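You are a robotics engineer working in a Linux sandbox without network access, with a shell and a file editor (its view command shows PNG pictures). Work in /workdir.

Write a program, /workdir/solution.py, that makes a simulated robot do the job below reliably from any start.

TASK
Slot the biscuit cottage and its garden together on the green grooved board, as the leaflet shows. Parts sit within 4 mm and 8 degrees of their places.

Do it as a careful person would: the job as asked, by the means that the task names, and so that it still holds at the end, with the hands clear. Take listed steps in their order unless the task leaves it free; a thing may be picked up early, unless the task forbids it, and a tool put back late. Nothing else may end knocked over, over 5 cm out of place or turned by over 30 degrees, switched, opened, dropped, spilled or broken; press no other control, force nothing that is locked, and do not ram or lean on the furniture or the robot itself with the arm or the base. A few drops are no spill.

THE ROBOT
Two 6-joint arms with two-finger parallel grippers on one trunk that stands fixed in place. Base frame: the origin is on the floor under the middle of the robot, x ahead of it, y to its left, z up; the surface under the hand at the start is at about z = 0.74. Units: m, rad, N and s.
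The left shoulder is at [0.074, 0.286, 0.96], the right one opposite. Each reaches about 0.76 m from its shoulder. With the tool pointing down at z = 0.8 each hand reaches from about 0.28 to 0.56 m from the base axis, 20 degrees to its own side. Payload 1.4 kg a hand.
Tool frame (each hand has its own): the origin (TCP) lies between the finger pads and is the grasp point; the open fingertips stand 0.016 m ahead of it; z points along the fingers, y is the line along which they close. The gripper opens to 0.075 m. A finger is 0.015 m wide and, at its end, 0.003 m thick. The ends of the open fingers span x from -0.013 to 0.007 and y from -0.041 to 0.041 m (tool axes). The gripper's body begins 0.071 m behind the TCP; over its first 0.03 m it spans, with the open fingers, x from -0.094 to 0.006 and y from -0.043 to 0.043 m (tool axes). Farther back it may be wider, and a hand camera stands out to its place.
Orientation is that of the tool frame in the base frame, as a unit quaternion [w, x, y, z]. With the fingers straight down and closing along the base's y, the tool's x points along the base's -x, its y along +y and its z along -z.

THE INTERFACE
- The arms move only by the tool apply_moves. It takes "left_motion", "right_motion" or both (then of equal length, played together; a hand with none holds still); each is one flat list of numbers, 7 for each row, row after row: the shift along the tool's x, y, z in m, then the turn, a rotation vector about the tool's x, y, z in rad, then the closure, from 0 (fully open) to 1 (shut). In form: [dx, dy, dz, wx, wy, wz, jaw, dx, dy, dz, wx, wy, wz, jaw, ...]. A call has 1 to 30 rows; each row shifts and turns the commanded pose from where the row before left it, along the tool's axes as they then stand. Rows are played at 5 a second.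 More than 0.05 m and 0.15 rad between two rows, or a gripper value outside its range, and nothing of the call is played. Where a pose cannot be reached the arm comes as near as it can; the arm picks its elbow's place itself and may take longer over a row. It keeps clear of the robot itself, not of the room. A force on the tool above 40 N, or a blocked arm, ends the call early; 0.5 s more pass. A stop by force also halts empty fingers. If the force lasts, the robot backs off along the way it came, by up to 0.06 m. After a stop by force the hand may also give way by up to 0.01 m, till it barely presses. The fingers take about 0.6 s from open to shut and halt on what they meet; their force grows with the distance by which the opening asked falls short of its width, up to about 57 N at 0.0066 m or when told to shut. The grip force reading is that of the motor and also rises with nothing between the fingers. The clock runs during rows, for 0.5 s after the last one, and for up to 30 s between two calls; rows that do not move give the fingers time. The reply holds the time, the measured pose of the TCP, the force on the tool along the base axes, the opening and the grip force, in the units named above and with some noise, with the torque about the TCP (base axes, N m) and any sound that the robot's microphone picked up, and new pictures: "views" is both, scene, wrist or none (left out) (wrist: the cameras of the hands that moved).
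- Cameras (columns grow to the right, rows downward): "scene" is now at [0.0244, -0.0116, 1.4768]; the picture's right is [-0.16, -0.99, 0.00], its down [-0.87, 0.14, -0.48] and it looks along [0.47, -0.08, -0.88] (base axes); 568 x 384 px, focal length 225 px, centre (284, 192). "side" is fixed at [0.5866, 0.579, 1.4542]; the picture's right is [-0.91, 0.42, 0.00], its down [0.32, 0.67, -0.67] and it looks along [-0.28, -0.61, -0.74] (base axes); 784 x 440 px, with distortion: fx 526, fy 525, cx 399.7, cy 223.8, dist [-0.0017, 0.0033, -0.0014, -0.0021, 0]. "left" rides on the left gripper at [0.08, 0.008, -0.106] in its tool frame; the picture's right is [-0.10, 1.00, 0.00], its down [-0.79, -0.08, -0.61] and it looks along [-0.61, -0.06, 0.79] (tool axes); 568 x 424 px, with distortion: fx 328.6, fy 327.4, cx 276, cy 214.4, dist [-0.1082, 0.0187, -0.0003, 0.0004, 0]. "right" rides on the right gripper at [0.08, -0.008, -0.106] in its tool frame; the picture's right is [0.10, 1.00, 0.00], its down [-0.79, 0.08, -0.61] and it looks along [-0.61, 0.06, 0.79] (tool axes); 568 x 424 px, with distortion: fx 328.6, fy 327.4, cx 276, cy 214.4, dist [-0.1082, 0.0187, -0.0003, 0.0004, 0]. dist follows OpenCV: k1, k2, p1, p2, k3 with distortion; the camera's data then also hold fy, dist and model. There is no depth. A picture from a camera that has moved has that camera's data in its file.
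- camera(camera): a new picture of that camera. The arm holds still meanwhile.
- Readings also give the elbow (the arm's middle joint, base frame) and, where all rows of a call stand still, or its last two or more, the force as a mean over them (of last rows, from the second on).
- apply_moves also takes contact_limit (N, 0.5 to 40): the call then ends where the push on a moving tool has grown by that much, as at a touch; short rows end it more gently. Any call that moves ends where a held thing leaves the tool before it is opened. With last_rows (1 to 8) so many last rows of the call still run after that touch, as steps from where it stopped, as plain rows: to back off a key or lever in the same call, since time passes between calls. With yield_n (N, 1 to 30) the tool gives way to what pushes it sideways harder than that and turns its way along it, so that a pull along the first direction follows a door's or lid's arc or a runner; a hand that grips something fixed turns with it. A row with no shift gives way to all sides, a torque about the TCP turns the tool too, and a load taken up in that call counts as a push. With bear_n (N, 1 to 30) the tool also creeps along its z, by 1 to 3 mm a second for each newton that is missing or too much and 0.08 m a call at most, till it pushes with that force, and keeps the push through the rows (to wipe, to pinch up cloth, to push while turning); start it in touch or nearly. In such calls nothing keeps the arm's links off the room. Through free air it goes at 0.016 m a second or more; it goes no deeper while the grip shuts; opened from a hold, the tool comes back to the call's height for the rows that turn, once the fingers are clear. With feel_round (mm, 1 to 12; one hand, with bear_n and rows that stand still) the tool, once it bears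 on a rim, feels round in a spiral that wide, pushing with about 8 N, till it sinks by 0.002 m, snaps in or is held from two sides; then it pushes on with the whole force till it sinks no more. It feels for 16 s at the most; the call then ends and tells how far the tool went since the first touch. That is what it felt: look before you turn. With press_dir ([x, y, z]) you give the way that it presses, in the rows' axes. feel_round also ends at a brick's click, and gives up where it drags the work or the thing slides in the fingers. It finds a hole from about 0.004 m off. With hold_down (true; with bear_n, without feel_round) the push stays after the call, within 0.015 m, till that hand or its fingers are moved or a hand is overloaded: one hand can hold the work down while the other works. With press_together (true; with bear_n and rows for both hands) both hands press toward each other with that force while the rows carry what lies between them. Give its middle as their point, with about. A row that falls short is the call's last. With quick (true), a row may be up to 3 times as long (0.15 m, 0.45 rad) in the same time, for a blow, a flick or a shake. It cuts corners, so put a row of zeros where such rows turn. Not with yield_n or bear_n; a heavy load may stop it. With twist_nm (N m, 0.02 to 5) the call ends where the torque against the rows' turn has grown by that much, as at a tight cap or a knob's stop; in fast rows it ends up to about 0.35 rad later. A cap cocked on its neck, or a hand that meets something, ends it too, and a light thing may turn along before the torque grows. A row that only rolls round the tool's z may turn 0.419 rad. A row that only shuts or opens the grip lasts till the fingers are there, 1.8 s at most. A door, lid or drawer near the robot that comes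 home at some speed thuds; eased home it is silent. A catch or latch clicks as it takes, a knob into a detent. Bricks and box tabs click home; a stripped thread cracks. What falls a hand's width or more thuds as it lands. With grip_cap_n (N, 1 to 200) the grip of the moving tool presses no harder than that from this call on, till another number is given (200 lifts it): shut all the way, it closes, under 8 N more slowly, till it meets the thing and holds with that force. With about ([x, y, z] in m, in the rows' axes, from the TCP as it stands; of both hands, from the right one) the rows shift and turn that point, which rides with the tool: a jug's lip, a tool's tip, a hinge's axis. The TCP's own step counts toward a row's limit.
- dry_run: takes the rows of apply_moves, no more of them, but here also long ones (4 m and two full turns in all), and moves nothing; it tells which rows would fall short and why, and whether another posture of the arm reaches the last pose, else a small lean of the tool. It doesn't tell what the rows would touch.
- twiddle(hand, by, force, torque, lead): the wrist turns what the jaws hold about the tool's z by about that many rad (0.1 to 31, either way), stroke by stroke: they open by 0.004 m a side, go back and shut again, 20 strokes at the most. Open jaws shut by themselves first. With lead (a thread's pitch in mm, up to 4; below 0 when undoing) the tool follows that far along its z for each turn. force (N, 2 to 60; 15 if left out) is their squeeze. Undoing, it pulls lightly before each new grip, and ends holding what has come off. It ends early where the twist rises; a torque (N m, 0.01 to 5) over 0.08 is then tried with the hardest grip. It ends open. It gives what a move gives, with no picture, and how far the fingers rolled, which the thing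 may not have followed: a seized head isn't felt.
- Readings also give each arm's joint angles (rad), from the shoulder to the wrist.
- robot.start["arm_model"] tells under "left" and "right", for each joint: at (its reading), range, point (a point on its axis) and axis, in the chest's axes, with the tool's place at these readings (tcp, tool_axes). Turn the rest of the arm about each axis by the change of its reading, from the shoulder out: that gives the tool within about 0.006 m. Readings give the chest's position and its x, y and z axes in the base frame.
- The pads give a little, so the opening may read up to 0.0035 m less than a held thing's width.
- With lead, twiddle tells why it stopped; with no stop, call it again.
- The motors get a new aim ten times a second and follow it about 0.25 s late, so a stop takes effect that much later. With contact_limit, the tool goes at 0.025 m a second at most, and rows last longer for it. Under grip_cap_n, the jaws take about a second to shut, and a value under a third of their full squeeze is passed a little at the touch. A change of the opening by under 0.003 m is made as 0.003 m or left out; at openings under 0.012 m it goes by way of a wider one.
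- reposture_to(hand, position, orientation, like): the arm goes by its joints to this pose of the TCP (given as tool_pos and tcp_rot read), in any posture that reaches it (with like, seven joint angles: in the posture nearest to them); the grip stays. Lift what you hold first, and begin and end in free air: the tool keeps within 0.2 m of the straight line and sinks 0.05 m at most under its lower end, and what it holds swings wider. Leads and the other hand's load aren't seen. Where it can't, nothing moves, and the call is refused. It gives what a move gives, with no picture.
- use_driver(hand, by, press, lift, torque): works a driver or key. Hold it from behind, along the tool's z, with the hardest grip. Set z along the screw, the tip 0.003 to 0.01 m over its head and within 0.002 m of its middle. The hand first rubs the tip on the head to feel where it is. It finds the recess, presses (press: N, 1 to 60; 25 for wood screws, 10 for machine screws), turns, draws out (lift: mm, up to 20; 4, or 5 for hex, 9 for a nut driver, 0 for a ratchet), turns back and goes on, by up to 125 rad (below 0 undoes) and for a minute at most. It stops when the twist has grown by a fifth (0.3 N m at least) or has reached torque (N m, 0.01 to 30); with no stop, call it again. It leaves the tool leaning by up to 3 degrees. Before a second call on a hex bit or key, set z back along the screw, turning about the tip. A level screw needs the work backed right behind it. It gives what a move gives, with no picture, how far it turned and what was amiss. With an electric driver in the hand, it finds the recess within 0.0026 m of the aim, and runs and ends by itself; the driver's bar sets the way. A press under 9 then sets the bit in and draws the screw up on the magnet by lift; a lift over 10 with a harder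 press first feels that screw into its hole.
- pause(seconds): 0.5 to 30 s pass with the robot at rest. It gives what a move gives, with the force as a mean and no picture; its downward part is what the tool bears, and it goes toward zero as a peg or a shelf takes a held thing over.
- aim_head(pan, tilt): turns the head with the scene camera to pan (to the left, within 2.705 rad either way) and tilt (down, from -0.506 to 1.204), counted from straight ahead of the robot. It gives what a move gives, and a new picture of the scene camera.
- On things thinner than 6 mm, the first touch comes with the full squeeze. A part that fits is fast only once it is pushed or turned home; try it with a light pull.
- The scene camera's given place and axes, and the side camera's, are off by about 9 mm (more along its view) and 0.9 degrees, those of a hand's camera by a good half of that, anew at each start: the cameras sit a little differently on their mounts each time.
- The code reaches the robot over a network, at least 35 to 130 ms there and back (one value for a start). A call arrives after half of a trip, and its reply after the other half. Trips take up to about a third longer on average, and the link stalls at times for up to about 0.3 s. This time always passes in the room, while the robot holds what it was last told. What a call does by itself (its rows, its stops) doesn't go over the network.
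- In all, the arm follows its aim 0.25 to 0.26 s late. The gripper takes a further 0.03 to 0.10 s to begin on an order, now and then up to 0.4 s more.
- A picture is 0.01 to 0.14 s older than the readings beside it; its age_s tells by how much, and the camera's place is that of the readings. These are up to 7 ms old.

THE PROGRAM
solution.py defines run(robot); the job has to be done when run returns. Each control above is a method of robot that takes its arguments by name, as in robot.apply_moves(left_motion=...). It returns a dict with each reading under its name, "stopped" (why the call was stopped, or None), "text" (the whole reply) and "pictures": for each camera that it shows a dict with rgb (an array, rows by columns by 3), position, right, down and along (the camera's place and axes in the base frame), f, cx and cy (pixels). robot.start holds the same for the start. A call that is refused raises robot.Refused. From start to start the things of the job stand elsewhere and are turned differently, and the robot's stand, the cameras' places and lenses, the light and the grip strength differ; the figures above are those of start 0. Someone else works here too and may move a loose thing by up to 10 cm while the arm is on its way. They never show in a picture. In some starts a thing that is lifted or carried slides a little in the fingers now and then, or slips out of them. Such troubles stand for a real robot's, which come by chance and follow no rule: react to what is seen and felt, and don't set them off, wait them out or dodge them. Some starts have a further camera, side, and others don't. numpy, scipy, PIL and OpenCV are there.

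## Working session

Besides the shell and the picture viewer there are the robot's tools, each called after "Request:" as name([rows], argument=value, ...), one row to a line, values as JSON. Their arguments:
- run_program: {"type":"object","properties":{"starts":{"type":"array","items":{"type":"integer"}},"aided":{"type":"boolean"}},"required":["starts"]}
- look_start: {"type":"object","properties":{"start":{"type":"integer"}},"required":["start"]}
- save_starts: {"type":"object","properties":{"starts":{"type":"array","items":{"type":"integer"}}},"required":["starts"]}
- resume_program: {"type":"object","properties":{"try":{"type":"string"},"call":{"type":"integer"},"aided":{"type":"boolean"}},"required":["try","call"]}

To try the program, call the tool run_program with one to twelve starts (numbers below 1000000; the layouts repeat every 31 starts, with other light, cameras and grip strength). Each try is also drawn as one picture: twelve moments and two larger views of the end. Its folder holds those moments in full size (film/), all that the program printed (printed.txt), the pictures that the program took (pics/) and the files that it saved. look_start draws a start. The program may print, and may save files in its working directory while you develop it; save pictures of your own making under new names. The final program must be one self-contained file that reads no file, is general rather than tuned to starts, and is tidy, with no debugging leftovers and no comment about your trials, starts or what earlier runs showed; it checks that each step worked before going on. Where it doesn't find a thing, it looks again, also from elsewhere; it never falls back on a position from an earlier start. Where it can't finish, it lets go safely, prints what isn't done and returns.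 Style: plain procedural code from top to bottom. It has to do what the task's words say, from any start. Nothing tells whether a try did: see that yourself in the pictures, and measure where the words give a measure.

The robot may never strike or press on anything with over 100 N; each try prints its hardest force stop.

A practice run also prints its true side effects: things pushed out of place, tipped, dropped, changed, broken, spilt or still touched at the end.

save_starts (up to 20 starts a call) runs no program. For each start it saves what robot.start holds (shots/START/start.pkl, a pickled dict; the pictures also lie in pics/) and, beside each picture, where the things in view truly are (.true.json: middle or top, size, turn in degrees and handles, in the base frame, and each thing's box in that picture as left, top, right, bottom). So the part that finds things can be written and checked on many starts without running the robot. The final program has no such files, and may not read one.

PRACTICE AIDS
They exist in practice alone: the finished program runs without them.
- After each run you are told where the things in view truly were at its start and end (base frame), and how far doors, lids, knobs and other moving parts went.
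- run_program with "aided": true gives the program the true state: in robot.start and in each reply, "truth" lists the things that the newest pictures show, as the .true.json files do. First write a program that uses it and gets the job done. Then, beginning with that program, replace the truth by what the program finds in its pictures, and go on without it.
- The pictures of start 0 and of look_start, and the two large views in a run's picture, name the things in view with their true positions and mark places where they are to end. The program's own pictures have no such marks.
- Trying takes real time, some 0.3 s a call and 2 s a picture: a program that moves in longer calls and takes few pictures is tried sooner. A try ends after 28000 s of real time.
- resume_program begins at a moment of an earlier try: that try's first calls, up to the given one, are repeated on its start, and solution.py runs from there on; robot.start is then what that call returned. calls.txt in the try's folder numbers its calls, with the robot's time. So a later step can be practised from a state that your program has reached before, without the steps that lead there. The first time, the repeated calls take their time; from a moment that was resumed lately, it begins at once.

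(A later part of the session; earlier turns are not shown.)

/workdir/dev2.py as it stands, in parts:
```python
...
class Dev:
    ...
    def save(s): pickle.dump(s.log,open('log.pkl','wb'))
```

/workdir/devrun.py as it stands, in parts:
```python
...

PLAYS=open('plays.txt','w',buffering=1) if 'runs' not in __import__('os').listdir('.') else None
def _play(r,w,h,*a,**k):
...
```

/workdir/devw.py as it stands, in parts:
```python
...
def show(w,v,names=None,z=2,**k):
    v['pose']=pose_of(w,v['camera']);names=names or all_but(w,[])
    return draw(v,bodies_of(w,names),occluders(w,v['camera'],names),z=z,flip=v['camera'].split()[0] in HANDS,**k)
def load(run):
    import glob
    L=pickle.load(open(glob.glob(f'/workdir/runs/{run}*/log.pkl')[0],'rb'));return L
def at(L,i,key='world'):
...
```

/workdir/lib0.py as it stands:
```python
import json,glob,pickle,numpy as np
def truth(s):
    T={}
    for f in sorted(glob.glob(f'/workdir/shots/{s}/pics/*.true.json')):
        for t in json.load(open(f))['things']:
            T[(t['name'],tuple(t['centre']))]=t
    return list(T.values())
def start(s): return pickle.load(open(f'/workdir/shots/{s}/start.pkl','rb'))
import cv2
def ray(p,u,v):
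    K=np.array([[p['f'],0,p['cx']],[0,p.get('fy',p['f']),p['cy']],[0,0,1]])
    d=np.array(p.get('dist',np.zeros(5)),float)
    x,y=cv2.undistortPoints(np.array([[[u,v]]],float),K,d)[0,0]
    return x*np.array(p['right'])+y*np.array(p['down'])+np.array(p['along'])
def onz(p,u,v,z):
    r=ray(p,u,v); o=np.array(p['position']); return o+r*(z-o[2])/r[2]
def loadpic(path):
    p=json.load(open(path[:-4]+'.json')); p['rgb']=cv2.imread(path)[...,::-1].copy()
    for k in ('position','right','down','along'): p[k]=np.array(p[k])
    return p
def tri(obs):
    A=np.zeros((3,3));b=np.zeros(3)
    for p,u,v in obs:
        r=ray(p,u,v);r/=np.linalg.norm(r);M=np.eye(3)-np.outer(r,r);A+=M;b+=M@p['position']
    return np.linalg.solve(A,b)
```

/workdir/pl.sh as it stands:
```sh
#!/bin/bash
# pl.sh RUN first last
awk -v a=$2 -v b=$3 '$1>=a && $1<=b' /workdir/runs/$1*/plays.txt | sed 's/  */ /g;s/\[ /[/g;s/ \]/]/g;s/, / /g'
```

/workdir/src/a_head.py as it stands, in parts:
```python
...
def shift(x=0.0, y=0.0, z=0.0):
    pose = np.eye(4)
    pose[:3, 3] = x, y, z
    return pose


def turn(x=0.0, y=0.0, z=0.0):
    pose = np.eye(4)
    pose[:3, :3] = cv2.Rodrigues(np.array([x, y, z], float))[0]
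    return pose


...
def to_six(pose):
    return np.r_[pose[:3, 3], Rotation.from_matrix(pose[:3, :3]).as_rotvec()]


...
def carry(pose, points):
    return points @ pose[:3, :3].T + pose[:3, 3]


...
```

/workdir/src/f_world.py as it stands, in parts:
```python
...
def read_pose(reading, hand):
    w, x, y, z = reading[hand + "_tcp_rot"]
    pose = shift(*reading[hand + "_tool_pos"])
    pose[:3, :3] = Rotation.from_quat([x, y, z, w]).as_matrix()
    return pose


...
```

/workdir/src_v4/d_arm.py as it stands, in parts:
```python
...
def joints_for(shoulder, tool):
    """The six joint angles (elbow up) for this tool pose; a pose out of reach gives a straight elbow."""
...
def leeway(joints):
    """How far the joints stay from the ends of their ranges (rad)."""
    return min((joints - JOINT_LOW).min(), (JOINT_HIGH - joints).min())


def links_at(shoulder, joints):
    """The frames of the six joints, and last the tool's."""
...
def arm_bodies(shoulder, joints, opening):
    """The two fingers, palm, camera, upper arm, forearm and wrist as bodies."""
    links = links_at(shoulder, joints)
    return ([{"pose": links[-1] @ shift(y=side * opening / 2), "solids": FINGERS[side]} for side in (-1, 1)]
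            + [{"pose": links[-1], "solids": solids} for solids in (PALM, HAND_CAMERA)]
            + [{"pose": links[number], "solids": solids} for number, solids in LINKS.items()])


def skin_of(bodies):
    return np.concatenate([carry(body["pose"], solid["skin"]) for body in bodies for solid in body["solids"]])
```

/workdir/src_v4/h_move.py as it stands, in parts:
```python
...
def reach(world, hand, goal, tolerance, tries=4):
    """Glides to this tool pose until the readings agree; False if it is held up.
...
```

```bash
cd /workdir; cat devw.py | head -80; cat fake.py; cat plantest.py
```

```text
from core import *
from lib0 import start,truth
import pickle
def kind_of(t): return t['name'].replace(' biscuit','').replace('grooved ','')
def rack_pose(T,rack):
    ks={k for k,*_ in RACK_GROOVES[rack]};P=[t for t in T if kind_of(t) in ks]
    yaw=np.median([t['yaw'] for t in P]);R=turn(z=yaw*DEG)
    u=[t for t in P if sum(k==kind_of(t) for k,*_ in RACK_GROOVES[rack])==sum(kind_of(q)==kind_of(t) for q in P)]
    c=np.mean([t['centre'] for t in u],0);m=np.mean([(x,y,0) for k,x,y,_ in RACK_GROOVES[rack] if k in map(kind_of,u)],0)*MM
    return shift(*(c-carry(R,m))[:2],TABLE_Z)@R
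class Fake:
    def __init__(s,st): s.start=st
def true_world(st,T=None,robot=None,s=(.5,.4)):
    T=T or st['truth'];w=new_world(robot or Fake(st));n=0
    for t in T:
        p=shift(*t['centre'][:2],TABLE_Z)@turn(z=t['yaw']*DEG)
        if kind_of(t)=='board': put(w,'board','board',None,p,on_table(*s))
        if kind_of(t)=='roof': n+=1;put(w,f'roof {n}','roof',None,p,on_table(*s))
    for r in RACK_GROOVES: put_rack(w,r,rack_pose(T,r),on_table(*s))
    return w
def view_of(w,r,c):
    v=make_view(r['pictures'][c]);v['camera']=c+' camera'
    if c not in HANDS and v['camera'] not in w['things']: put(w,v['camera'],None,None,v['pose'],HEAD_ERROR)
    v['pose']=pose_of(w,v['camera']);return v
def show(w,v,names=None,z=2,**k):
    v['pose']=pose_of(w,v['camera']);names=names or all_but(w,[])
    return draw(v,bodies_of(w,names),occluders(w,v['camera'],names),z=z,flip=v['camera'].split()[0] in HANDS,**k)
def load(run):
    import glob
    L=pickle.load(open(glob.glob(f'/workdir/runs/{run}*/log.pkl')[0],'rb'));return L
def at(L,i,key='world'):
    import copy
    e=L[i];w=copy.deepcopy(e.get(key,e['world']));p=dict(e['pic']);p['rgb']=cv2.imdecode(p['rgb'],1)
    v=make_view(p);v['camera']=e['camera']+' camera';v['pose']=pose_of(w,v['camera'])
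    w['lens']={}
    for h in HANDS:
        q=dict(next(x for x in L if x['camera']==h)['pic']);q['rgb']=cv2.imdecode(q['rgb'],1);w['lens'][h]=make_view(q)
    return w,v
"""a kinematic stand-in for the robot, to shake out plain errors before a real run"""
from devw import *
import core,devrun,sys
class Bot:
    Refused=RuntimeError
    def __init__(s,n):
        s.start=start(n);s.T={h:read_pose(s.start,h) for h in HANDS};s.wd={h:.075 for h in HANDS};s.t=0;s.s=n;s.rows=0
    def reply(s):
        r={'stopped':None,'text':'','t':s.t}
        for h in HANDS:
            q=Rotation.from_matrix(s.T[h][:3,:3]).as_quat();r|={h+'_tool_pos':s.T[h][:3,3],h+'_tcp_rot':np.roll(q,1),h+'_grip_width':s.wd[h],h+'_gripper_force':5}
        return r
    def apply_moves(s,**k):
        for h in HANDS:
            for row in np.reshape(k.get(h+'_motion',[]),(-1,7)):
                assert np.linalg.norm(row[:3])<.05 and np.linalg.norm(row[3:6])<.15
                s.T[h]=s.T[h]@from_six(row[:6]);s.wd[h]=max((1-row[6])*.075,0) if row[6]<1 else s.held;s.t+=.2
                if leeway(joints_for(SHOULDER[h],s.T[h]))<-.01: print('LIMIT',h,joints_for(SHOULDER[h],s.T[h]))
        s.t+=.5;return s.reply()
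    def camera(s,camera): return {'text':'','pictures':{camera:s.start['pictures'][camera]}}
def go(n):
    b=Bot(n);r=devrun.Spy(b);w=true_world(b.start,truth(n),r);import json;lay=json.load(open('layout.json'))[str(n)];w['wall']=lay['wall'];w['leaflet']=lay['leaflet'];mark_room(w)
    for i,(x,y) in enumerate(lay['gum']): put(w,f'gumdrop {i+1}','gumdrop',None,shift(x,y,.74),on_table(1,1))
    core.track=lambda *a,**k:1.;t=core.take
    def take(w,p): b.held=p['grip']['width'];return t(w,p)
    core.take=take
    for h in HANDS: core.park(w,h);core.calibrate(w,h);core.park(w,h)
    for k in ORDER: print('BUILT',k,core.build(w,k))
    core.take=t
if __name__=='__main__': go(int(sys.argv[1]))
"""kinematic plan test: plantest.py SEED [layouts or run names]; rakes are simulated"""
from devw import *
import time,sys,json,core,glob,copy
from multiprocessing import Pool
def desc(kind,p):
    T=p['grip']['tool'];lean=np.degrees(np.arctan2(T[2,0],-T[2,2]))
    t=to_six(p['place']['tilt'])[3]/DEG
    return '%s%s%s%+03d%s%s %.1f'%(kind[:2],p['hand'][0].upper(),'f' if p['grip']['width']<.012 else 'e',round(lean),'t%d'%-round(t) if abs(t)>1 else '','a%d'%round(p['grip']['askew']/DEG) if p['grip']['askew'] else '',p['cost'])
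OUT=[]
def rake(w,n,axis,d):
    r=next(plan_rake(w,n,axis,d),None)
    if r is None: return False
    P=pose_of(w,n);way=P[:3,:3]@axis;z=(P@r[1])[:3,2]
    OUT.append('RAKE %s %s %.0fmm@%.0f z%.0f'%(n[:2],r[0][0],d*1e3,np.degrees(np.arctan2(way[1],way[0])),np.degrees(np.arccos(-z[2]))))
    w['things'][n]['local']=shift(*way*d)@P;w['drawn']+=way*d*(n=='board');return True
def take(w,p):
    k=w['things'][p['pick']['name']]['kind'];direct=any(p['place']['local'] is q for q in PLACES[k])
    if p['cost']>2.2 or not direct or abs(p['place']['tilt'][2,1])>.05: OUT.append(desc(k,p)+('' if direct else '>'))
    put(w,p['pick']['name'],k,p['place']['parent'],p['place']['local'],GROOVE_PLAY);return True
core.rake=rake;core.take=take;core.deliver=lambda w,p:True
def world_of(s,seed):
    if '_' in s:
        w=copy.deepcopy(pickle.load(open(glob.glob(f'/workdir/runs/{s}*/steps.pkl')[0],'rb'))[0]['world']);w['drawn']=np.zeros(3);return w
    s=int(s);st=start(s);w=true_world(st,truth(s));lay=json.load(open('/workdir/layout.json'))[str(s)];w['wall']=lay['wall'];w['leaflet']=lay['leaflet'];mark_room(w);rng=np.random.default_rng(s+seed*100)
    for h in HANDS: w['bias'][h+' error']=rng.normal(0,.025,6)
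    for i,(x,y) in enumerate(lay['gum']): put(w,f'gumdrop {i+1}','gumdrop',None,shift(x,max(y,lay['wall']+.014),.74),on_table(1,1))
    return w
def one(s):
    w=world_of(s,int(sys.argv[1]));OUT.clear();t0=time.time();b=pose_of(w,'board').copy()
    for kind in ORDER:
        if not build(w,kind): OUT.append(kind+' ******')
    return_board(w)
    return '%s %.2f %4d '%(s,b[0,3],np.degrees(np.arctan2(b[1,0],b[0,0])))+'|'.join(OUT)+' %ds'%(time.time()-t0)
if __name__=='__main__':
    for l in Pool(2).imap(one,sys.argv[2:] or list(map(str,range(31)))): print(l,flush=True)
```

```bash
cd /workdir; cat > v/body1.py <<'E'
import sys;sys.path.insert(0,'/workdir')
from devw import *
import re,glob
for f in glob.glob('/workdir/runs/03*/dev.txt'):
    calls=[int(m) for m in re.findall(r"call (\d+) apply_moves None \[\"\w+ hand out of reach.*robot's body",open(f).read())]
    for l in open(f.replace('dev.txt','plays.txt')) if calls else []:
        if int(l.split()[0]) in calls:
            h='left' if l.split()[1]=='l' else 'right';q=np.array(re.search(r' q \[(.*?)\]',l).group(1).split(),float);op=float(l.split()[-2])*MM
            A=arm_bodies(SHOULDER[h],q,op);out=[]
            for nm,b in zip('f f palm cam upper fore wrist'.split(),A):
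                s=skin_of([b]);box=np.array([(-1,-.45,.797),(.168,.45,.854)]);d=np.linalg.norm(s-np.clip(s,*box),axis=1);i=d.argmin()
                out.append('%s %.0f(%.0f,%.0f,%.0f) x%.0f'%(nm,d[i]*1e3,*s[i]*1e3,s[:,0].min()*1e3)) if d[i]<.06 or s[:,0].min()<.16 and nm!='upper' else 0
            print(f.split('/')[-2],l.split()[0],h,op,'|'.join(out))
E
python v/body1.py
```

```text
035_start52 366 left 0.0358 f 36(204,-24,808) x204|f 9(176,25,856) x171|palm 27(172,35,881) x172|cam 73(123,-29,927) x111|fore 181(199,43,1033) x60
037_start87 267 right 0.0019 f 60(228,-61,835) x228|f 58(226,-32,837) x226|palm 56(224,-19,855) x223|cam 0(146,-84,853) x126|fore 145(217,-70,991) x85
037_start87 707 right 0.0019 f 30(198,41,852) x198|f 1(169,39,848) x168|palm 0(159,-7,854) x151|cam 38(191,-145,884) x189|fore 159(151,-34,1013) x52|wrist 67(148,-35,921) x144
037_start87 714 right 0.0019 f 33(201,36,849) x200|f 3(171,34,845) x170|palm 0(155,33,854) x153|cam 39(193,-149,884) x191|fore 158(153,-36,1012) x53|wrist 65(150,-38,919) x146
037_start87 721 right 0.0019 f 32(200,36,849) x199|f 2(170,35,846) x169|palm 0(160,12,853) x152|cam 38(193,-149,883) x191|fore 158(153,-36,1012) x53|wrist 65(150,-38,919) x146
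037_start84 261 left 0.075 f 0(167,154,846) x157|palm 19(177,155,871) x177|fore 173(190,104,1026) x43
037_start84 262 left 0.075 f 0(166,115,852) x159|palm 13(179,153,861) x179|cam 53(186,235,904) x183|fore 166(190,104,1018) x49
037_start84 264 left 0.075 f 0(168,100,826) x160|palm 13(181,132,846) x181|cam 59(219,106,882) x189|fore 128(213,38,973) x94|wrist 50(194,61,896) x183
037_start31 627 left 0.067 f 13(179,-213,861) x158|palm 25(192,-181,863) x166|cam 55(223,-150,857) x223|fore 38(141,-21,892) x84|wrist 8(169,-103,862) x138
037_start31 628 left 0.067 f 11(177,-263,861) x156|palm 23(189,-231,864) x164|cam 53(220,-200,857) x220|fore 35(144,-71,889) x80|wrist 9(167,-152,863) x140
```

```bash
cd /workdir; cat > solution.py <<'E'
import sys; sys.path.insert(0,'/workdir')
from core import *
import pickle
BOX=np.array([(-1,-.45,.797),(.168,.45,.854)])
def run(robot):
    rng=np.random.default_rng(1);out=[]
    while len(out)<500:
        h=HANDS[len(out)%2]
        T=shift(rng.uniform(.18,.33),rng.uniform(-.25,.25),rng.uniform(.75,.88))@turn(*rng.normal(0,.4,2))@turn(z=rng.uniform(-3.2,3.2))@DOWN
        q=joints_for(SHOULDER[h],T)
        if leeway(q)<.1: continue
        op=rng.choice([.002,.04,.075]);s=skin_of(arm_bodies(SHOULDER[h],q,op));d=np.linalg.norm(s-np.clip(s,*BOX),axis=1)
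        if d.min()>.03 or (d==0).sum()>25: continue
        A=shift(.06,0,.08)@T
        if leeway(joints_for(SHOULDER[h],A))<.05: continue
        S=read_pose(robot.start,h)
        rows=[[*to_six(inv(a)@b),1-op/.075] for a,b in ((S,A),(A,T))]
        r=robot.dry_run(**{h+'_motion':np.ravel(rows).tolist()})
        out.append((h,q,op,d.min(),r['text']))
    pickle.dump(out,open('dry.pkl','wb'))
    for o in out[:6]: print(o[3],o[4][:300])
E
```

```text
(no output)
```

Request:
run_program(starts=[0])

```text
start 0: the program ran to its end; ended at 28 s after 500 calls; force stops 0; side effects: none; picture: runs/038_start0/film.png
truly, at the start (base frame, m): grooved board middle [0.317, 0.005, 0.747], turned 93.0 degrees; wall biscuit middle [0.442, 0.273, 0.778], turned -90.0 degrees; wall biscuit middle [0.4, 0.273, 0.778], turned -90.0 degrees; gable biscuit middle [0.526, 0.273, 0.807], turned -90.0 degrees; gable biscuit middle [0.484, 0.273, 0.807], turned -90.0 degrees; cleft tree biscuit middle [0.461, -0.335, 0.784], turned -102.0 degrees; pointed tree biscuit middle [0.524, -0.254, 0.793], turned -102.0 degrees; frog biscuit middle [0.48, -0.245, 0.775], turned -102.0 degrees; toadstool biscuit middle [0.417, -0.326, 0.772], turned -102.0 degrees; fence biscuit middle [0.373, -0.317, 0.767], turned -102.0 degrees; fence biscuit middle [0.392, -0.227, 0.767], turned -102.0 degrees; fence biscuit middle [0.329, -0.307, 0.767], turned -102.0 degrees; fence biscuit middle [0.348, -0.217, 0.767], turned -102.0 degrees; gate biscuit middle [0.436, -0.236, 0.771], turned -102.0 degrees; roof biscuit middle [0.319, 0.285, 0.744], turned -89.0 degrees; roof biscuit middle [0.225, 0.267, 0.744], turned -84.0 degrees
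truly, at the end (base frame, m): grooved board middle [0.317, 0.005, 0.747], turned 93.0 degrees; wall biscuit middle [0.442, 0.273, 0.778], turned -90.0 degrees; wall biscuit middle [0.4, 0.273, 0.778], turned -90.0 degrees; gable biscuit middle [0.526, 0.273, 0.807], turned -90.0 degrees; gable biscuit middle [0.484, 0.273, 0.807], turned -90.0 degrees; cleft tree biscuit middle [0.461, -0.335, 0.784], turned -102.0 degrees; pointed tree biscuit middle [0.524, -0.254, 0.793], turned -102.0 degrees; frog biscuit middle [0.48, -0.245, 0.775], turned -102.0 degrees; toadstool biscuit middle [0.417, -0.326, 0.772], turned -102.0 degrees; fence biscuit middle [0.373, -0.317, 0.767], turned -102.0 degrees; fence biscuit middle [0.392, -0.227, 0.767], turned -102.0 degrees; fence biscuit middle [0.329, -0.307, 0.767], turned -102.0 degrees; fence biscuit middle [0.348, -0.217, 0.767], turned -102.0 degrees; gate biscuit middle [0.436, -0.236, 0.771], turned -102.0 degrees; roof biscuit middle [0.319, 0.285, 0.744], turned -89.0 degrees; roof biscuit middle [0.225, 0.267, 0.744], turned -84.0 degrees
0.02545395318786947 every row is in reach
0.0 right hand would fall short: row 1, 2 (row 1: the arm would meet the other arm; short by 0.229 m and 1.955 rad; no clear posture reaches the last pose from here)
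0.029803324166675242 every row is in reach
0.0 right hand would fall short: row 1, 2 (row 1: the arm would meet the other arm; short by 0.034 m and 0.14 rad; no clear posture reaches the last pose from here; it does with the tool turned by [0.175, 0.471, -0.14] rad about the base axes)
0.0033100167370997136 every row is in reach
0.0 right hand would fall short: row 1, 2 (row 1: the arm would meet the other arm; short by 0.095 m and 0.297 rad; no clear posture reaches the last pose from here; it does with the tool turned by [0.244, 0.052, -0.087] rad about the base axes)
```

```bash
cd /workdir; cat > v/body2.py <<'E'
import sys;sys.path.insert(0,'/workdir')
from core import *
import pickle
O=pickle.load(open('/workdir/runs/038_start0/dry.pkl','rb'))
BOX=np.array([(-1,-.45,.797),(.168,.45,.854)])
R=[]
for h,q,op,d,t in O:
    if 'other arm' in t or ('every row' not in t and "row 2: the arm would meet the robot's body" not in t): continue
    A=arm_bodies(SHOULDER[h],q,op);ds=[]
    for b in A:
        s=skin_of([b]);ds.append(np.linalg.norm(s-np.clip(s,*BOX),axis=1).min())
    i=int(np.argmin(ds));s=skin_of([A[i]]);p=s[np.linalg.norm(s-np.clip(s,*BOX),axis=1).argmin()]
    R.append((d*1e3,'every' in t,'f f palm cam upper fore wrist'.split()[i],(p*1e3).round()))
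print(len(R))
for lo,hi in((-1,0),(0,2),(2,4),(4,6),(6,8),(8,10),(10,14),(14,20),(20,30)):
    S=[r for r in R if lo<r[0]<=hi];print(lo,hi,'ok',sum(r[1] for r in S),'bad',sum(not r[1] for r in S),[(r[2],*r[3].astype(int).tolist()) for r in S if not r[1] and lo>=2][:8])
E
python v/body2.py
```

```text
276
-1 0 ok 17 bad 52 []
0 2 ok 6 bad 6 []
2 4 ok 12 bad 2 [('f', 167, -81, 856), ('f', 170, -74, 856)]
4 6 ok 17 bad 4 [('f', 173, 217, 853), ('f', 171, -239, 858), ('f', 171, 168, 859), ('f', 172, 59, 856)]
6 8 ok 11 bad 6 [('f', 175, 267, 854), ('f', 173, -25, 859), ('f', 171, 46, 860), ('f', 174, -76, 854), ('f', 174, 146, 857), ('f', 175, 229, 816)]
8 10 ok 11 bad 1 [('f', 176, -134, 857)]
10 14 ok 26 bad 7 [('f', 178, -176, 860), ('f', 175, -152, 865), ('f', 178, 136, 803), ('f', 179, 49, 862), ('f', 180, -152, 851), ('f', 178, 122, 792), ('f', 178, 177, 858)]
14 20 ok 29 bad 7 [('palm', 180, 7, 863), ('f', 179, -236, 865), ('f', 182, -70, 868), ('f', 184, -70, 838), ('f', 188, -99, 855), ('f', 185, 128, 859), ('f', 186, 146, 813)]
20 30 ok 55 bad 7 [('f', 197, -233, 862), ('f', 189, -252, 818), ('f', 182, -97, 869), ('palm', 162, 172, 875), ('f', 185, -160, 868), ('f', 190, -308, 838), ('palm', 162, 155, 878)]
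```

```bash
cd /workdir; cat > v/body3.py <<'E'
import sys;sys.path.insert(0,'/workdir')
from core import *
import pickle
O=pickle.load(open('/workdir/runs/038_start0/dry.pkl','rb'))
BOX=np.array([(-1,-.45,.797),(.163,.45,.85)])
D=[]
for h,q,op,d,t in O:
    if 'other arm' in t or ('every row' not in t and "row 2: the arm would meet the robot's body" not in t): continue
    T=links_at(SHOULDER[h],q)[-1];s=skin_of(arm_bodies(SHOULDER[h],q,op));c=np.clip(s,*BOX);i=np.linalg.norm(s-c,axis=1).argmin()
    D.append((T,op,'every' in t,d))
    if 'every' not in t and d>.004: print(h[0],op,round(d*1e3),(carry(inv(T),c[i])*1e3).round(),t.split('short by')[1][:20])
pickle.dump(D,open('/workdir/v/bodyD.pkl','wb'))
E
python v/body3.py
```

```text
l 0.04 5 [ 14. -31.   6.]  0.004 m and 0.0 rad
r 0.002 12 [-53.  23. -15.]  0.013 m and 0.0 rad
r 0.002 30 [40. 18. -5.]  0.009 m and 0.0 rad
r 0.04 5 [12. 35. -3.]  0.008 m and 0.0 rad
l 0.04 6 [-22. -34.   9.]  0.008 m and 0.0 rad
r 0.075 21 [ 32. -43.  17.]  0.028 m and 0.0 rad
l 0.04 7 [  3.  54. -41.]  0.008 m and 0.0 rad
l 0.002 15 [ -6. -61. -55.]  0.013 m and 0.0 rad
l 0.002 13 [-56. -33. -23.]  0.017 m and 0.0 rad
l 0.002 21 [-53. -35. -12.]  0.009 m and 0.0 rad
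l 0.002 4 [ 12. -17. -10.]  0.029 m and 0.0 rad
l 0.04 10 [ 9. 37. 20.]  0.004 m and 0.0 rad
r 0.002 16 [ 16.  29. -13.]  0.015 m and 0.0 rad
l 0.002 20 [ 25. -28. -13.]  0.005 m and 0.0 rad
l 0.002 14 [-30. -21.   8.]  0.016 m and 0.0 rad
l 0.002 21 [ 12.  59. -43.]  0.006 m and 0.0 rad
r 0.002 12 [ 21. -28. -36.]  0.005 m and 0.0 rad
l 0.002 8 [-55. -25. -22.]  0.021 m and 0.0 rad
l 0.002 7 [-14. -17.  12.]  0.029 m and 0.0 rad
l 0.04 11 [ 12. -42.  -5.]  0.004 m and 0.0 rad
l 0.002 11 [-22. -24.   0.]  0.023 m and 0.0 rad
l 0.002 6 [14. 12. 16.]  0.027 m and 0.0 rad
l 0.002 22 [-32. -29.  11.]  0.008 m and 0.0 rad
r 0.002 16 [ 12. -22.  25.]  0.016 m and 0.0 rad
l 0.002 20 [-36. -33.  -6.]  0.014 m and 0.0 rad
l 0.002 7 [-25. -15.   8.]  0.015 m and 0.0 rad
r 0.075 22 [ 32. -71. -52.]  0.026 m and 0.0 rad
l 0.04 7 [ 10. -59. -49.]  0.004 m and 0.0 rad
l 0.002 24 [  9. -64. -42.]  0.005 m and 0.0 rad
l 0.002 18 [ 14. -31. -11.]  0.016 m and 0.0 rad
r 0.002 8 [-29.  16.   4.]  0.021 m and 0.0 rad
l 0.002 18 [17. 23. 23.]  0.015 m and 0.0 rad
```

```bash
cd /workdir; sed -i 's/A=arm_bodies(SHOULDER\[h\],q,op);ds=\[\]/A=arm_bodies(SHOULDER[h],q,.075);ds=[]/; s/R.append((d\*1e3,/R.append((min(ds)*1e3,/' v/body2.py; python v/body2.py
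```

```text
276
-1 0 ok 28 bad 86 []
0 2 ok 10 bad 3 []
2 4 ok 11 bad 0 []
4 6 ok 22 bad 0 []
6 8 ok 16 bad 0 []
8 10 ok 13 bad 0 []
10 14 ok 19 bad 0 []
14 20 ok 28 bad 1 [('f', 186, -193, 853)]
20 30 ok 37 bad 2 [('f', 189, -252, 818), ('f', 190, -308, 838)]
```

```bash
cd /workdir; for d in runs/0[123]*; do n=$(grep -c "^ *[0-9]* TAKE" $d/dev.txt 2>/dev/null); s=$(grep -B400 "left the tool" $d/dev.txt 2>/dev/null | awk '/TAKE/{t=$3" "$4" "$6} /left the tool/{printf "%s@%s; ",t,$4}'); [ -n "$n" ] && [ "$n" -gt 3 ] && echo "$(basename $d) takes $n $s"; done
```

```text
011_start7 takes 4 
017_start2 takes 6 
017_start7 takes 14 
017_start9 takes 17 
019_start0 takes 24 gate 5 face-21@720; 
019_start11 takes 6 wall 1 face-49@118; gable 4 edge-35@268; 
019_start2 takes 22 gumdrop 1 edge-35@569; 
019_start21 takes 6 
019_start9 takes 9 
030_start39 takes 20 
030_start56 takes 12 gumdrop 2 edge+0@530; 
030_start60 takes 4 
030_start9 takes 17 fence 1 face-56@456; 
035_start42 takes 18 
035_start43 takes 9 
035_start49 takes 9 
035_start52 takes 19 gate 5 face+0@459; fence 4 face+0@489; 
035_start53 takes 18 
035_start57 takes 12 
035_start59 takes 17 gate 5 face+0@417; fence 3 face+0@444; 
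035_start60 takes 12 
037_start31 takes 15 
037_start50 takes 18 fence 1 face-49@450; 
037_start74 takes 19 fence 1 face-49@562; fence 1 face-49@564; fence 1 face-49@566; fence 3 face-28@599; 
037_start80 takes 17 
037_start84 takes 20 
037_start87 takes 18 
037_start88 takes 8 roof 1 edge-42@278; 
037_start91 takes 19 
```

```bash
cd /workdir; ./pl.sh 037_start88 266 282 | cut -c1-200; grep -n -A12 "TAKE roof" runs/037_start88/dev.txt | cut -c1-200 | head -50
```

```text
267 l t 564.5 pos [288.9 240.5 787.8] lead [-1. -1.1 -0.7] [-0.2 0.1 0.1] dq [-2. 2. 4. -5. -4. -4.] q [0.08 0.25 2.48 0.51 -0.72 1.76] F [-0.1 -0.8 0.9] 73.7 0.1
269 l t 565.7 pos [286.1 240.2 784.5] lead [0.4 -0.9 0.1] [-0.1 -0. 0.] dq [-3. 0. 0. -3. -2. -5.] q [0.08 0.26 2.49 0.51 -0.72 1.77] F [-0.4 -1.2 0.3] 73.7 0.0
270 l t 566.8 pos [286.2 239.5 784.6] lead [1.8 -0.1 1.1] [0.1 -0.4 0.2] dq [-2. -7. 1. -7. 0. -8.] q [0.07 0.27 2.48 0.51 -0.72 1.77] F [-0.4 -0.1 0.8] 73.7 0.1
271 l t 567.8 pos [289.5 240.3 784.8] lead [0. -0.2 1.9] [0. -0.2 0.1] dq [-1. -11. 2. 3. 0. -4.] q [0.07 0.26 2.48 0.5 -0.72 1.76] F [0.0 0.0 -1.0] 73.7 0.1
272 l t 568.8 pos [289.9 240.6 786.1] lead [-2.2 -0.5 1.5] [0. 0.4 -0.1] dq [-2. -8. 1. 13. 1. -1.] q [0.08 0.26 2.48 0.5 -0.72 1.76] F [1.4 -0.1 -1.9] 73.7 0.1
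273 l t 570.5 pos [287.8 239.9 768.4] lead [-2.2 -0.1 -0.6] [0.2 0.1 0.1] dq [-3. -4. 9. -7. 4. -5.] q [0.08 0.33 2.49 0.43 -0.72 1.77] F [0.3 0.4 1.2] 73.7 0.0
274 l t 571.9 pos [287.4 240.4 755.1] lead [-1.5 -0.3 0.2] [0.3 -0.3 0.1] dq [-4. -11. 14. -14. 5. -8.] q [0.08 0.39 2.5 0.37 -0.72 1.77] F [-0.1 -0.6 -0.6] 73.7 0.1
275 l t 574.4 pos [287. 240.6 754.7] lead [-1.1 -0.5 0.6] [0.5 0. 0.2] dq [-7. -11. 9. -9. 7. -15.] q [0.08 0.39 2.5 0.36 -0.72 1.78] F [1.8 0.6 -1.1] 56.3 9.6
276 l t 575.4 pos [287. 240.6 754.7] lead [-1.1 -0.5 0.6] [0.5 0. 0.2] dq [-7. -11. 9. -9. 7. -15.] q [0.08 0.39 2.5 0.36 -0.72 1.78] F [1.1 0.5 -0.2] 56.3 9.8
277 l t 577.1 pos [284.4 240.3 772.7] lead [1.3 -0.2 4.6] [0.3 -0.4 -0.1] dq [-5. -22. -3. 14. 5. -6.] q [0.08 0.31 2.5 0.45 -0.72 1.77] F [-0.4 0.3 -1.4] 56.3 9.7
278 l t 583.5 pos [473.9 74.9 875.3] lead [0. 0. 0.] [0. 0. 0.] dq [0. 0. 0. 0. 0. 0.] q [-0.28 0.84 1.17 1.01 -0.84 0.86] F [12.9 -0.9 0.0] 33.4 0.0
279 l t 584.7 pos [473.1 74.7 874.3] lead [0.8 0.2 1.] [0. -0.1 0.1] dq [1. -1. -3. 1. 1. -1.] q [-0.28 0.84 1.17 1.01 -0.84 0.86] F [0.3 0.6 0.1] 66.4 0.0
280 l t 589.2 pos [325.6 333.7 1148.4] lead [-2. -0.7 -1.1] [-0. -0.1 0.3] dq [-6. -11. 10. -2. 9. -7.] q [0.2 -0.55 1.8 0.93 -0.16 0.18] F [-1.1 -2.3 -4.4] 66.4 0.1
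281 r t 594.1 pos [341.1 -308.3 1161.9] lead [-1. -2. -1.6] [-0.3 -0.1 -0.1] dq [-8. -7. 11. -5. 3. -7.] q [-0.06 -0.57 1.82 0.83 0.07 -0.07] F [1.7 0.6 1.5] 74.8 0.1
235: 542 TAKE roof 1 left edge-42 at [-10.   0.  16.] tilt 0 cost 1.1 to board [-80.  36.] call 266
236- 547   travel left True [0.288 0.243 0.787] lead [-0.4 -0.9  1.2] [ 0.  -0.2 -0.1] call 267
237- 548    pic 51 left  roof 1 0.98 rel 1.7 own [ 0.3 -0.2 -0. ] [ 0.   0.  -0.1] 
238- 550    reach True [ 0.1  2.2 -0.5] [-0.5  0.   0.2] call 272
239- 551    reach True [-1.6 -0.2 -1.2] [ 0.3 -0.2 -0.1] call 273
240- 551    reach True [ 0.7 -0.7  0.5] [ 0.3 -0.1 -0.3] call 274
241- 555    squeezed 56.3 9.8
242- 556    reach True [ 2.4 -2.4  3.2] [ 0.1  0.1 -0.5] call 277
243- 556  took True 0.0563 9.7 call 277
244- 563   !! call 278 apply_moves stopped in row 21 (left hand): the held thing left the tool; the commanded pose is now the measured one []
245- 563   travel left False [0.473 0.076 0.875] lead [0. 0. 0.] [0. 0. 0.] call 278
246- 563  set False roof 1 misfit [88.8  9.8] pre  call 278 t 583.5
247- 564 SEEK roof 1 [469.  63. 861.] call 279
--
256: 575 TAKE roof 2 left edge-42 at [-10.   0.  16.] tilt 0 cost 2.2 to board [-80.  36.] call 284
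257- 579   travel left True [0.371 0.254 0.794] lead [ 1.1 -0.5  2.4] [-0.  -0.2 -0.2] call 285
258- 580    pic 54 left  roof 2 1.0 rel 2.3 own [ 0.3 -0.1 -0. ] [0. 0. 0.] 
259- 580    reach True [ 1.5 -0.2  1.9] [ 0.2 -0.2 -0.1] call 287
260- 581    reach True [-0.1 -0.4 -0.2] [ 0.1 -0.1 -0.2] call 288
261- 582    reach True [ 0.4 -0.9  0.4] [ 0.2  0.1 -0.1] call 289
262- 584    squeezed 56.3 9.2
263- 586    reach True [ 2.8 -1.4  3.9] [ 0.2 -0.1 -0.2] call 292
264- 586  took True 0.0563 9.7 call 292
265- 593   travel left True [0.481 0.005 0.856] lead [ 0.8 -0.9  3.4] [ 0.2 -0.3 -0.5] call 293
266- 597   travel right True [ 0.412 -0.035  0.978] lead [ 0.1 -1.8  3.3] [0.5 0.3 0.6] call 294
267- 597   watch right True dist 274.0
268- 598    pic 55 right board 0.58 rel 2.4 own [0.2 0.6 0. ] [-0.   0.  -0.1] 
```

```bash
cd /workdir; sed -n 247,256p runs/037_start88/dev.txt | cut -c1-200; cat > v/d88.py <<'E'
import sys;sys.path.insert(0,'/workdir')
from devw import *
L=load('037_start88')
ims=[]
for i in (52,53):
    w,v=at(L,i,'after');print(L[i]['camera'],[ (t['name'],t['centre'],t['tilt'],t['yaw']) for t in L[i]['truth'] if 'roof' in t['name']])
    ims.append(show(w,v,['roof 1'],z=1 if i==52 else 1))
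from PIL import Image
H=max(i.shape[0] if hasattr(i,'shape') else i.size[1] for i in ims)
ims=[np.asarray(i) for i in ims]
Image.fromarray(np.hstack([np.pad(i,((0,H-i.shape[0]),(0,0),(0,0))) for i in ims])).save('/workdir/v/d88.png')
E
python v/d88.py; cat core.py | head -40
```

```text
 564 SEEK roof 1 [469.  63. 861.] call 279
 566   travel left True [0.328 0.334 1.152] lead [ 2.  -0.9 -1.1] [-0.3 -0.1 -0.2] call 280
 569   travel right True [ 0.347 -0.313  1.147] lead [ 2.  -1.9 -0.1] [ 0.2 -0.1 -0.2] call 281
 570    sight roof 1 [(0.91, 459.0, 99.0), (0.75, 462.0, 99.0)]
 570    pic 52 scene roof 1 0.67 rel 2.7 own [2.4 0.4 0. ] [-0.   0.   2.6] 
 574   travel left True [0.477 0.116 0.846] lead [-1.  -1.8  2.2] [0.6 0.3 0.2] call 283
 574   watch left True dist 244.0
 574    pic 53 left  roof 1 0.71 rel 13.5 own [ 4.6 11.1  0. ] [0.  0.  0.8] 
 574  sought True roof 1 [446.  99. 740.]
 575 TAKE roof 2 left edge-42 at [-10.   0.  16.] tilt 0 cost 2.2 to board [-80.  36.] call 284
scene [('roof biscuit', [0.365, 0.245, 0.744], 90, -93.0), ('roof biscuit', [0.449, 0.099, 0.758], 90, -57.0)]
left [('roof biscuit', [0.365, 0.245, 0.744], 90, -93.0), ('roof biscuit', [0.449, 0.099, 0.758], 90, -57.0)]
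import glob
for _f in sorted(glob.glob('/workdir/src/*.py')): exec(compile(open(_f).read(),_f,'exec'))
np.set_printoptions(suppress=True,linewidth=200)
def draw(view,movers,others,res=None,z=3,crop=None,flip=True):
    im=cv2.resize(view['rgb'].clip(0,255).astype('u1')[...,::-1],None,fx=z,fy=z,interpolation=cv2.INTER_CUBIC)
    e=visible_edges(view,movers,others)
    if e is not None:
        px=project(view,e['points']); f,c=find_edges(view,e,px,2.5); m=((f-px)*e['across']).sum(1)
        for p,a,cc,mm in zip(px,e['across'],c,m):
            t=np.array([a[1],-a[0]])*.7; col=(255,0,0) if cc>.2 and abs(mm)<1.1 else (255,0,255)
            cv2.line(im,tuple((((p-t+.5)*z-.5)*16).astype(int)),tuple((((p+t+.5)*z-.5)*16).astype(int)),col,1,cv2.LINE_AA,4)
    if flip: im=im[::-1,::-1]
    if crop is not None: im=im[crop[1]*z:crop[3]*z,crop[0]*z:crop[2]*z]
    return im
def toolpose(r,h):
    T=np.eye(4);q=r[h+'_tcp_rot'];T[:3,:3]=Rotation.from_quat([*q[1:],q[0]]).as_matrix();T[:3,3]=r[h+'_tool_pos'];return T

def plot(series,w=300,h=300,lim=None):
    im=np.full((h,w,3),255,'u1');a=np.concatenate(series);lo,hi=lim or (a.min(),a.max())
    for g in range(int(np.ceil(lo/5))*5,int(hi)+1,5): y=int(h-1-(g-lo)/(hi-lo)*(h-1));cv2.line(im,(0,y),(w,y),(220,220,220));cv2.putText(im,str(g),(0,y),0,.35,(0,0,0))
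    for s,c in zip(series,((0,0,0),(255,0,0),(0,0,255),(0,160,0))):
        P=np.c_[np.linspace(15,w-5,len(s)),h-1-(s-lo)/(hi-lo)*(h-1)].astype(int);cv2.polylines(im,[P],False,c,1,cv2.LINE_AA)
        for p in P: cv2.circle(im,tuple(p),2,c,-1)
    return im

def hs(l):
    H=max(i.shape[0] for i in l); return np.hstack([np.pad(i,((0,H-i.shape[0]),(0,0),(0,0))) for i in l])
def vs(l):
    W=max(i.shape[1] for i in l); return np.vstack([np.pad(i,((0,0),(0,W-i.shape[1]),(0,0))) for i in l])
```

View /workdir/v/d88.png

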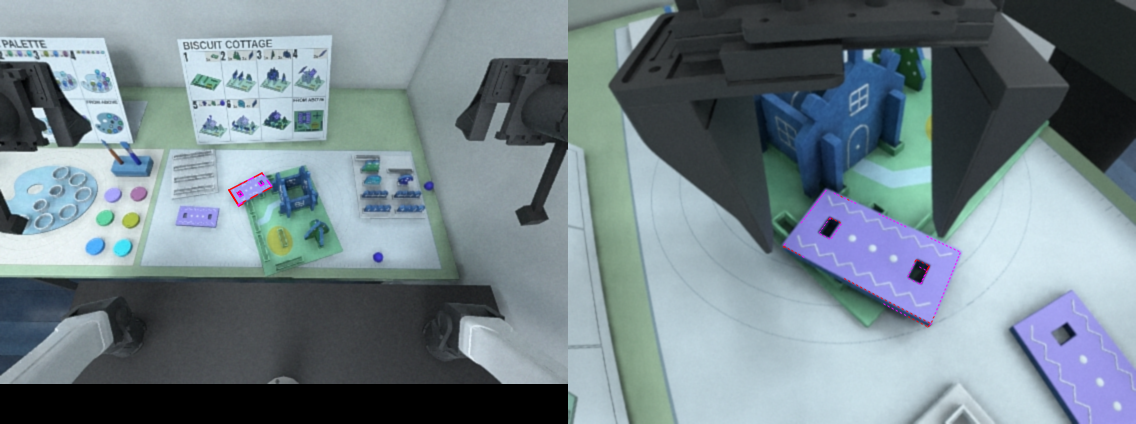

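```bash
cd /workdir; awk '/TAKE fence/{f=1} f' runs/037_start31/dev.txt | grep -v "reach True" | cut -c1-260 | sed 's/  */ /g' | head -60
```

```text
1212 TAKE fence 4 right face+0 at [ 0. 0. 30.] tilt 0 cost 1.2 to board [-72. -92.] call 533
1218 travel right True [ 0.371 -0.316 0.826] lead [-2.5 -1.2 -2. ] [ 0.4 -0.4 -0.3] call 534
1219 pic 98 right garden rack 0.67 rel 3.0 own [ 0.9 -0. -0. ] [-0. -0. -0.1] 
1224 squeezed 7.8 10.4
1228 took True 0.0078 9.8 call 541
1247 travel right True [ 0.479 -0.054 0.799] lead [-0.1 -0. 4.4] [ 0.1 -0.2 -0. ] call 543
1252 travel left True [ 0.319 -0.026 0.966] lead [-1.1 -1.8 -4.4] [ 0.3 -0.1 -0.4] call 544
1252 watch left True dist 365.0
1254 pic 99 left board 0.66 rel 3.8 own [ 0.1 -0.8 0. ] [ 0. 0. -0.] 
1254 pic 99 left fence 4 0.84 rel 1.1 own [-0. 0.3 -0.2] [ 0.3 -0.2 0.3] TRUE-EST [-0.5 -1. -0.3] tilt 1/0
1255 pic 100 right board 0.56 rel 0.5 own [-0.1 0. -0. ] [ 0. -0. -0.] 
1255 pic 100 right fence 4 0.51 rel 0.8 own [-0. 0.7 -0.3] [0.7 0.2 0.3] TRUE-EST [-0.4 -0.2 0.3] tilt 1/1
1259 line True 24.7/1.9/4 12.1/1.5/1 12.9/0.6/1
1263 lower True 12.9/0.6/1 7.1/0.5/3 -1.2/0.9/3
1267 pic 101 left board 0.66 rel 0.8 own [ 0.1 -0.3 0. ] [ 0. 0. -0.1] 
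1267 pic 101 left fence 4 0.79 rel 0.6 own [ 0. -0. 0.1] [ 0. 0. -0.] TRUE-EST [-0.4 -0.7 0.7] tilt 1/0
1273 pic 102 left board 0.69 rel 0.1 own [ 0. -0.2 0. ] [ 0. 0. -0.] 
1273 pic 102 left fence 4 0.85 rel 0.3 own [-0.2 -0.1 -0.2] [-0.1 0.1 -0.2] TRUE-EST [ 0. -0.6 0.2] tilt 0/0
1273 set True fence 4 misfit [0.2 0.2] pre -0.7/0.7/0 call 555 t 1113.7
1275 TAKE fence 1 left edge-49 at [-0. -5. 35.] tilt 0 cost 0.9 to board [132. -40.] call 555
1279 travel right True [ 0.331 -0.307 1.15 ] lead [-0.6 2.6 -0.9] [-0.3 -0.5 -0.3] call 556
1282 travel left True [ 0.344 -0.218 0.831] lead [3.5 3.3 3.4] [-0.2 0.1 0.3] call 557
1283 pic 103 left garden rack 0.58 rel 9.1 own [-1.2 -1.2 0. ] [-0. -0. 0.2] 
1290 squeezed 67.0 10.4
1294 took True 0.067 9.9 call 567
1307 travel left True [0.39 0.141 0.802] lead [ 1.8 -0.4 -1. ] [ 0.5 -0.3 -0. ] call 569
1312 travel right True [ 0.394 -0.01 0.928] lead [-2.9 -0.7 3.7] [ 0. -0.1 -0.6] call 570
1312 watch right True dist 338.0
1312 pic 104 right board 0.71 rel 1.3 own [ 0. -0.1 -0. ] [ 0. -0. 0.] 
1313 pic 104 right fence 1 0.64 rel 8.2 own [ 0.1 -4.3 3.9] [-2.4 -0.4 -0.2] TRUE-EST [-6.1 -0.3 3.6] tilt 1/3
1314 pic 105 left board 0.53 rel 1.7 own [ 0.4 0.2 -0. ] [-0. 0. 0.2] 
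1314 pic 105 left fence 1 0.82 rel 6.8 own [0.9 5.6 3.5] [ 0.1 -0.4 0.3] TRUE-EST [ 0.2 -1.2 -0.3] tilt 1/3
1319 line True 31.3/4.8/1 15.1/1.3/2 13.5/1.3/1 13.5/0.7/1
1384 lower True 13.5/0.7/1 6.0/0.1/2 4.7/2.2/8 7.4/1.3/-3 6.0/3.9/3 5.6/4.8/11 W 4.3/8.8/10 3.7/8.9/13 6.2/1.6/-1 5.3/2.3/6 3.8/4.8/11 W 2.5/7.7/10 2.5/8.5/11
1387 pic 106 right board 0.71 rel 1.3 own [-0.3 -0.7 -0. ] [ 0. -0. -0.3] 
1387 pic 106 right fence 1 0.2 rel 0.0 own [0. 0. 0.] [0. 0. 0.] TRUE-EST [ 6. -2.1 5.2] tilt 24/2
1388 pic 107 right board 0.71 rel 0.2 own [-0. -0. -0.] [-0. -0. -0.] 
1388 pic 107 right fence 1 0.45 rel 6.5 own [-0.2 -4.4 2.4] [-7.4 0.1 0.2] TRUE-EST [4.2 1. 1.6] tilt 24/5
1390 pic 108 left board 0.55 rel 0.9 own [ 0.1 0.3 -0. ] [-0. 0. 0.1] 
1390 pic 108 left fence 1 0.57 rel 4.9 own [-0.1 -4.9 0.3] [-8.7 0.2 0.2] TRUE-EST [2.5 1. 1.3] tilt 24/14
1397 travel right True [0.308 0.041 0.892] lead [-0.3 2.2 3.6] [-0.1 0.1 -0.2] call 599
1397 watch right True dist 308.0
1398 pic 109 right board 0.66 rel 1.5 own [-0.1 0.1 0. ] [ 0. -0. -0.1] 
1398 pic 109 right fence 1 0.71 rel 7.3 own [-0.1 -6.8 2. ] [-12.1 0.2 0. ] TRUE-EST [-0.3 1.9 -0.1] tilt 24/26
1400 pic 110 left board 0.56 rel 1.0 own [-0. 0.1 -0. ] [-0. 0. 0.1] 
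1400 pic 110 left fence 1 0.84 rel 1.9 own [-0.1 1.7 -0.8] [ 0.3 0.4 -0.1] TRUE-EST [0.4 1.4 0.5] tilt 24/26
1415 line False 6.9/7.9/0 6.9/8.1/0 20.3/7.0/-2 53.2/38.0/38 53.1/37.2/44 53.2/37.3/44 53.2/37.4/44
1420 reach False [-25.7 25.9 1. ] [-1.4 -1.8 9. ] call 611
1425 travel right True [0.44 0.08 0.877] lead [0.5 0.5 3.5] [-0.3 0.2 0.3] call 612
1425 watch right True dist 222.0
1426 pic 111 right board 0.74 rel 2.7 own [ 0.6 -1. -0. ] [-0. 0. -0.2] 
1426 pic 111 right fence 1 0.77 rel 5.4 own [-0.1 -0.1 -0. ] [-0.2 -0. -0.2] TRUE-EST [0. 1.7 1. ] tilt 25/24
1427 pic 112 left board 0.59 rel 2.6 own [ 0.2 -0. -0. ] [-0. 0. 0.2] 
1427 pic 112 left fence 1 0.58 rel 0.7 own [0.1 0.6 0.2] [-0. 0.1 0.1] TRUE-EST [ 1.6 0.9 -0.1] tilt 25/24
1440 line False 55.7/39.9/2 56.5/66.3/34 50.4/47.9/42 50.2/47.3/40 50.4/47.5/40
1444 reach False [-26.8 18.6 -1.2] [-1. -1.6 5.1] call 624
1444 set False fence 1 misfit [70.5 92.1] pre 52.9/52.0/3 call 624 t 1236.5
1444 FAILED fence
1451 travel right True [ 0.334 -0.306 1.153] lead [ 2.2 1.4 -1.1] [ 0.2 -0. 0.1] call 625
1466 !! call 627 apply_moves None ["left hand out of reach, approached as far as the arm can: row 23 (row 23: the arm would meet the robot's body; short by 0.011 m and 0.0 rad)"]
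```

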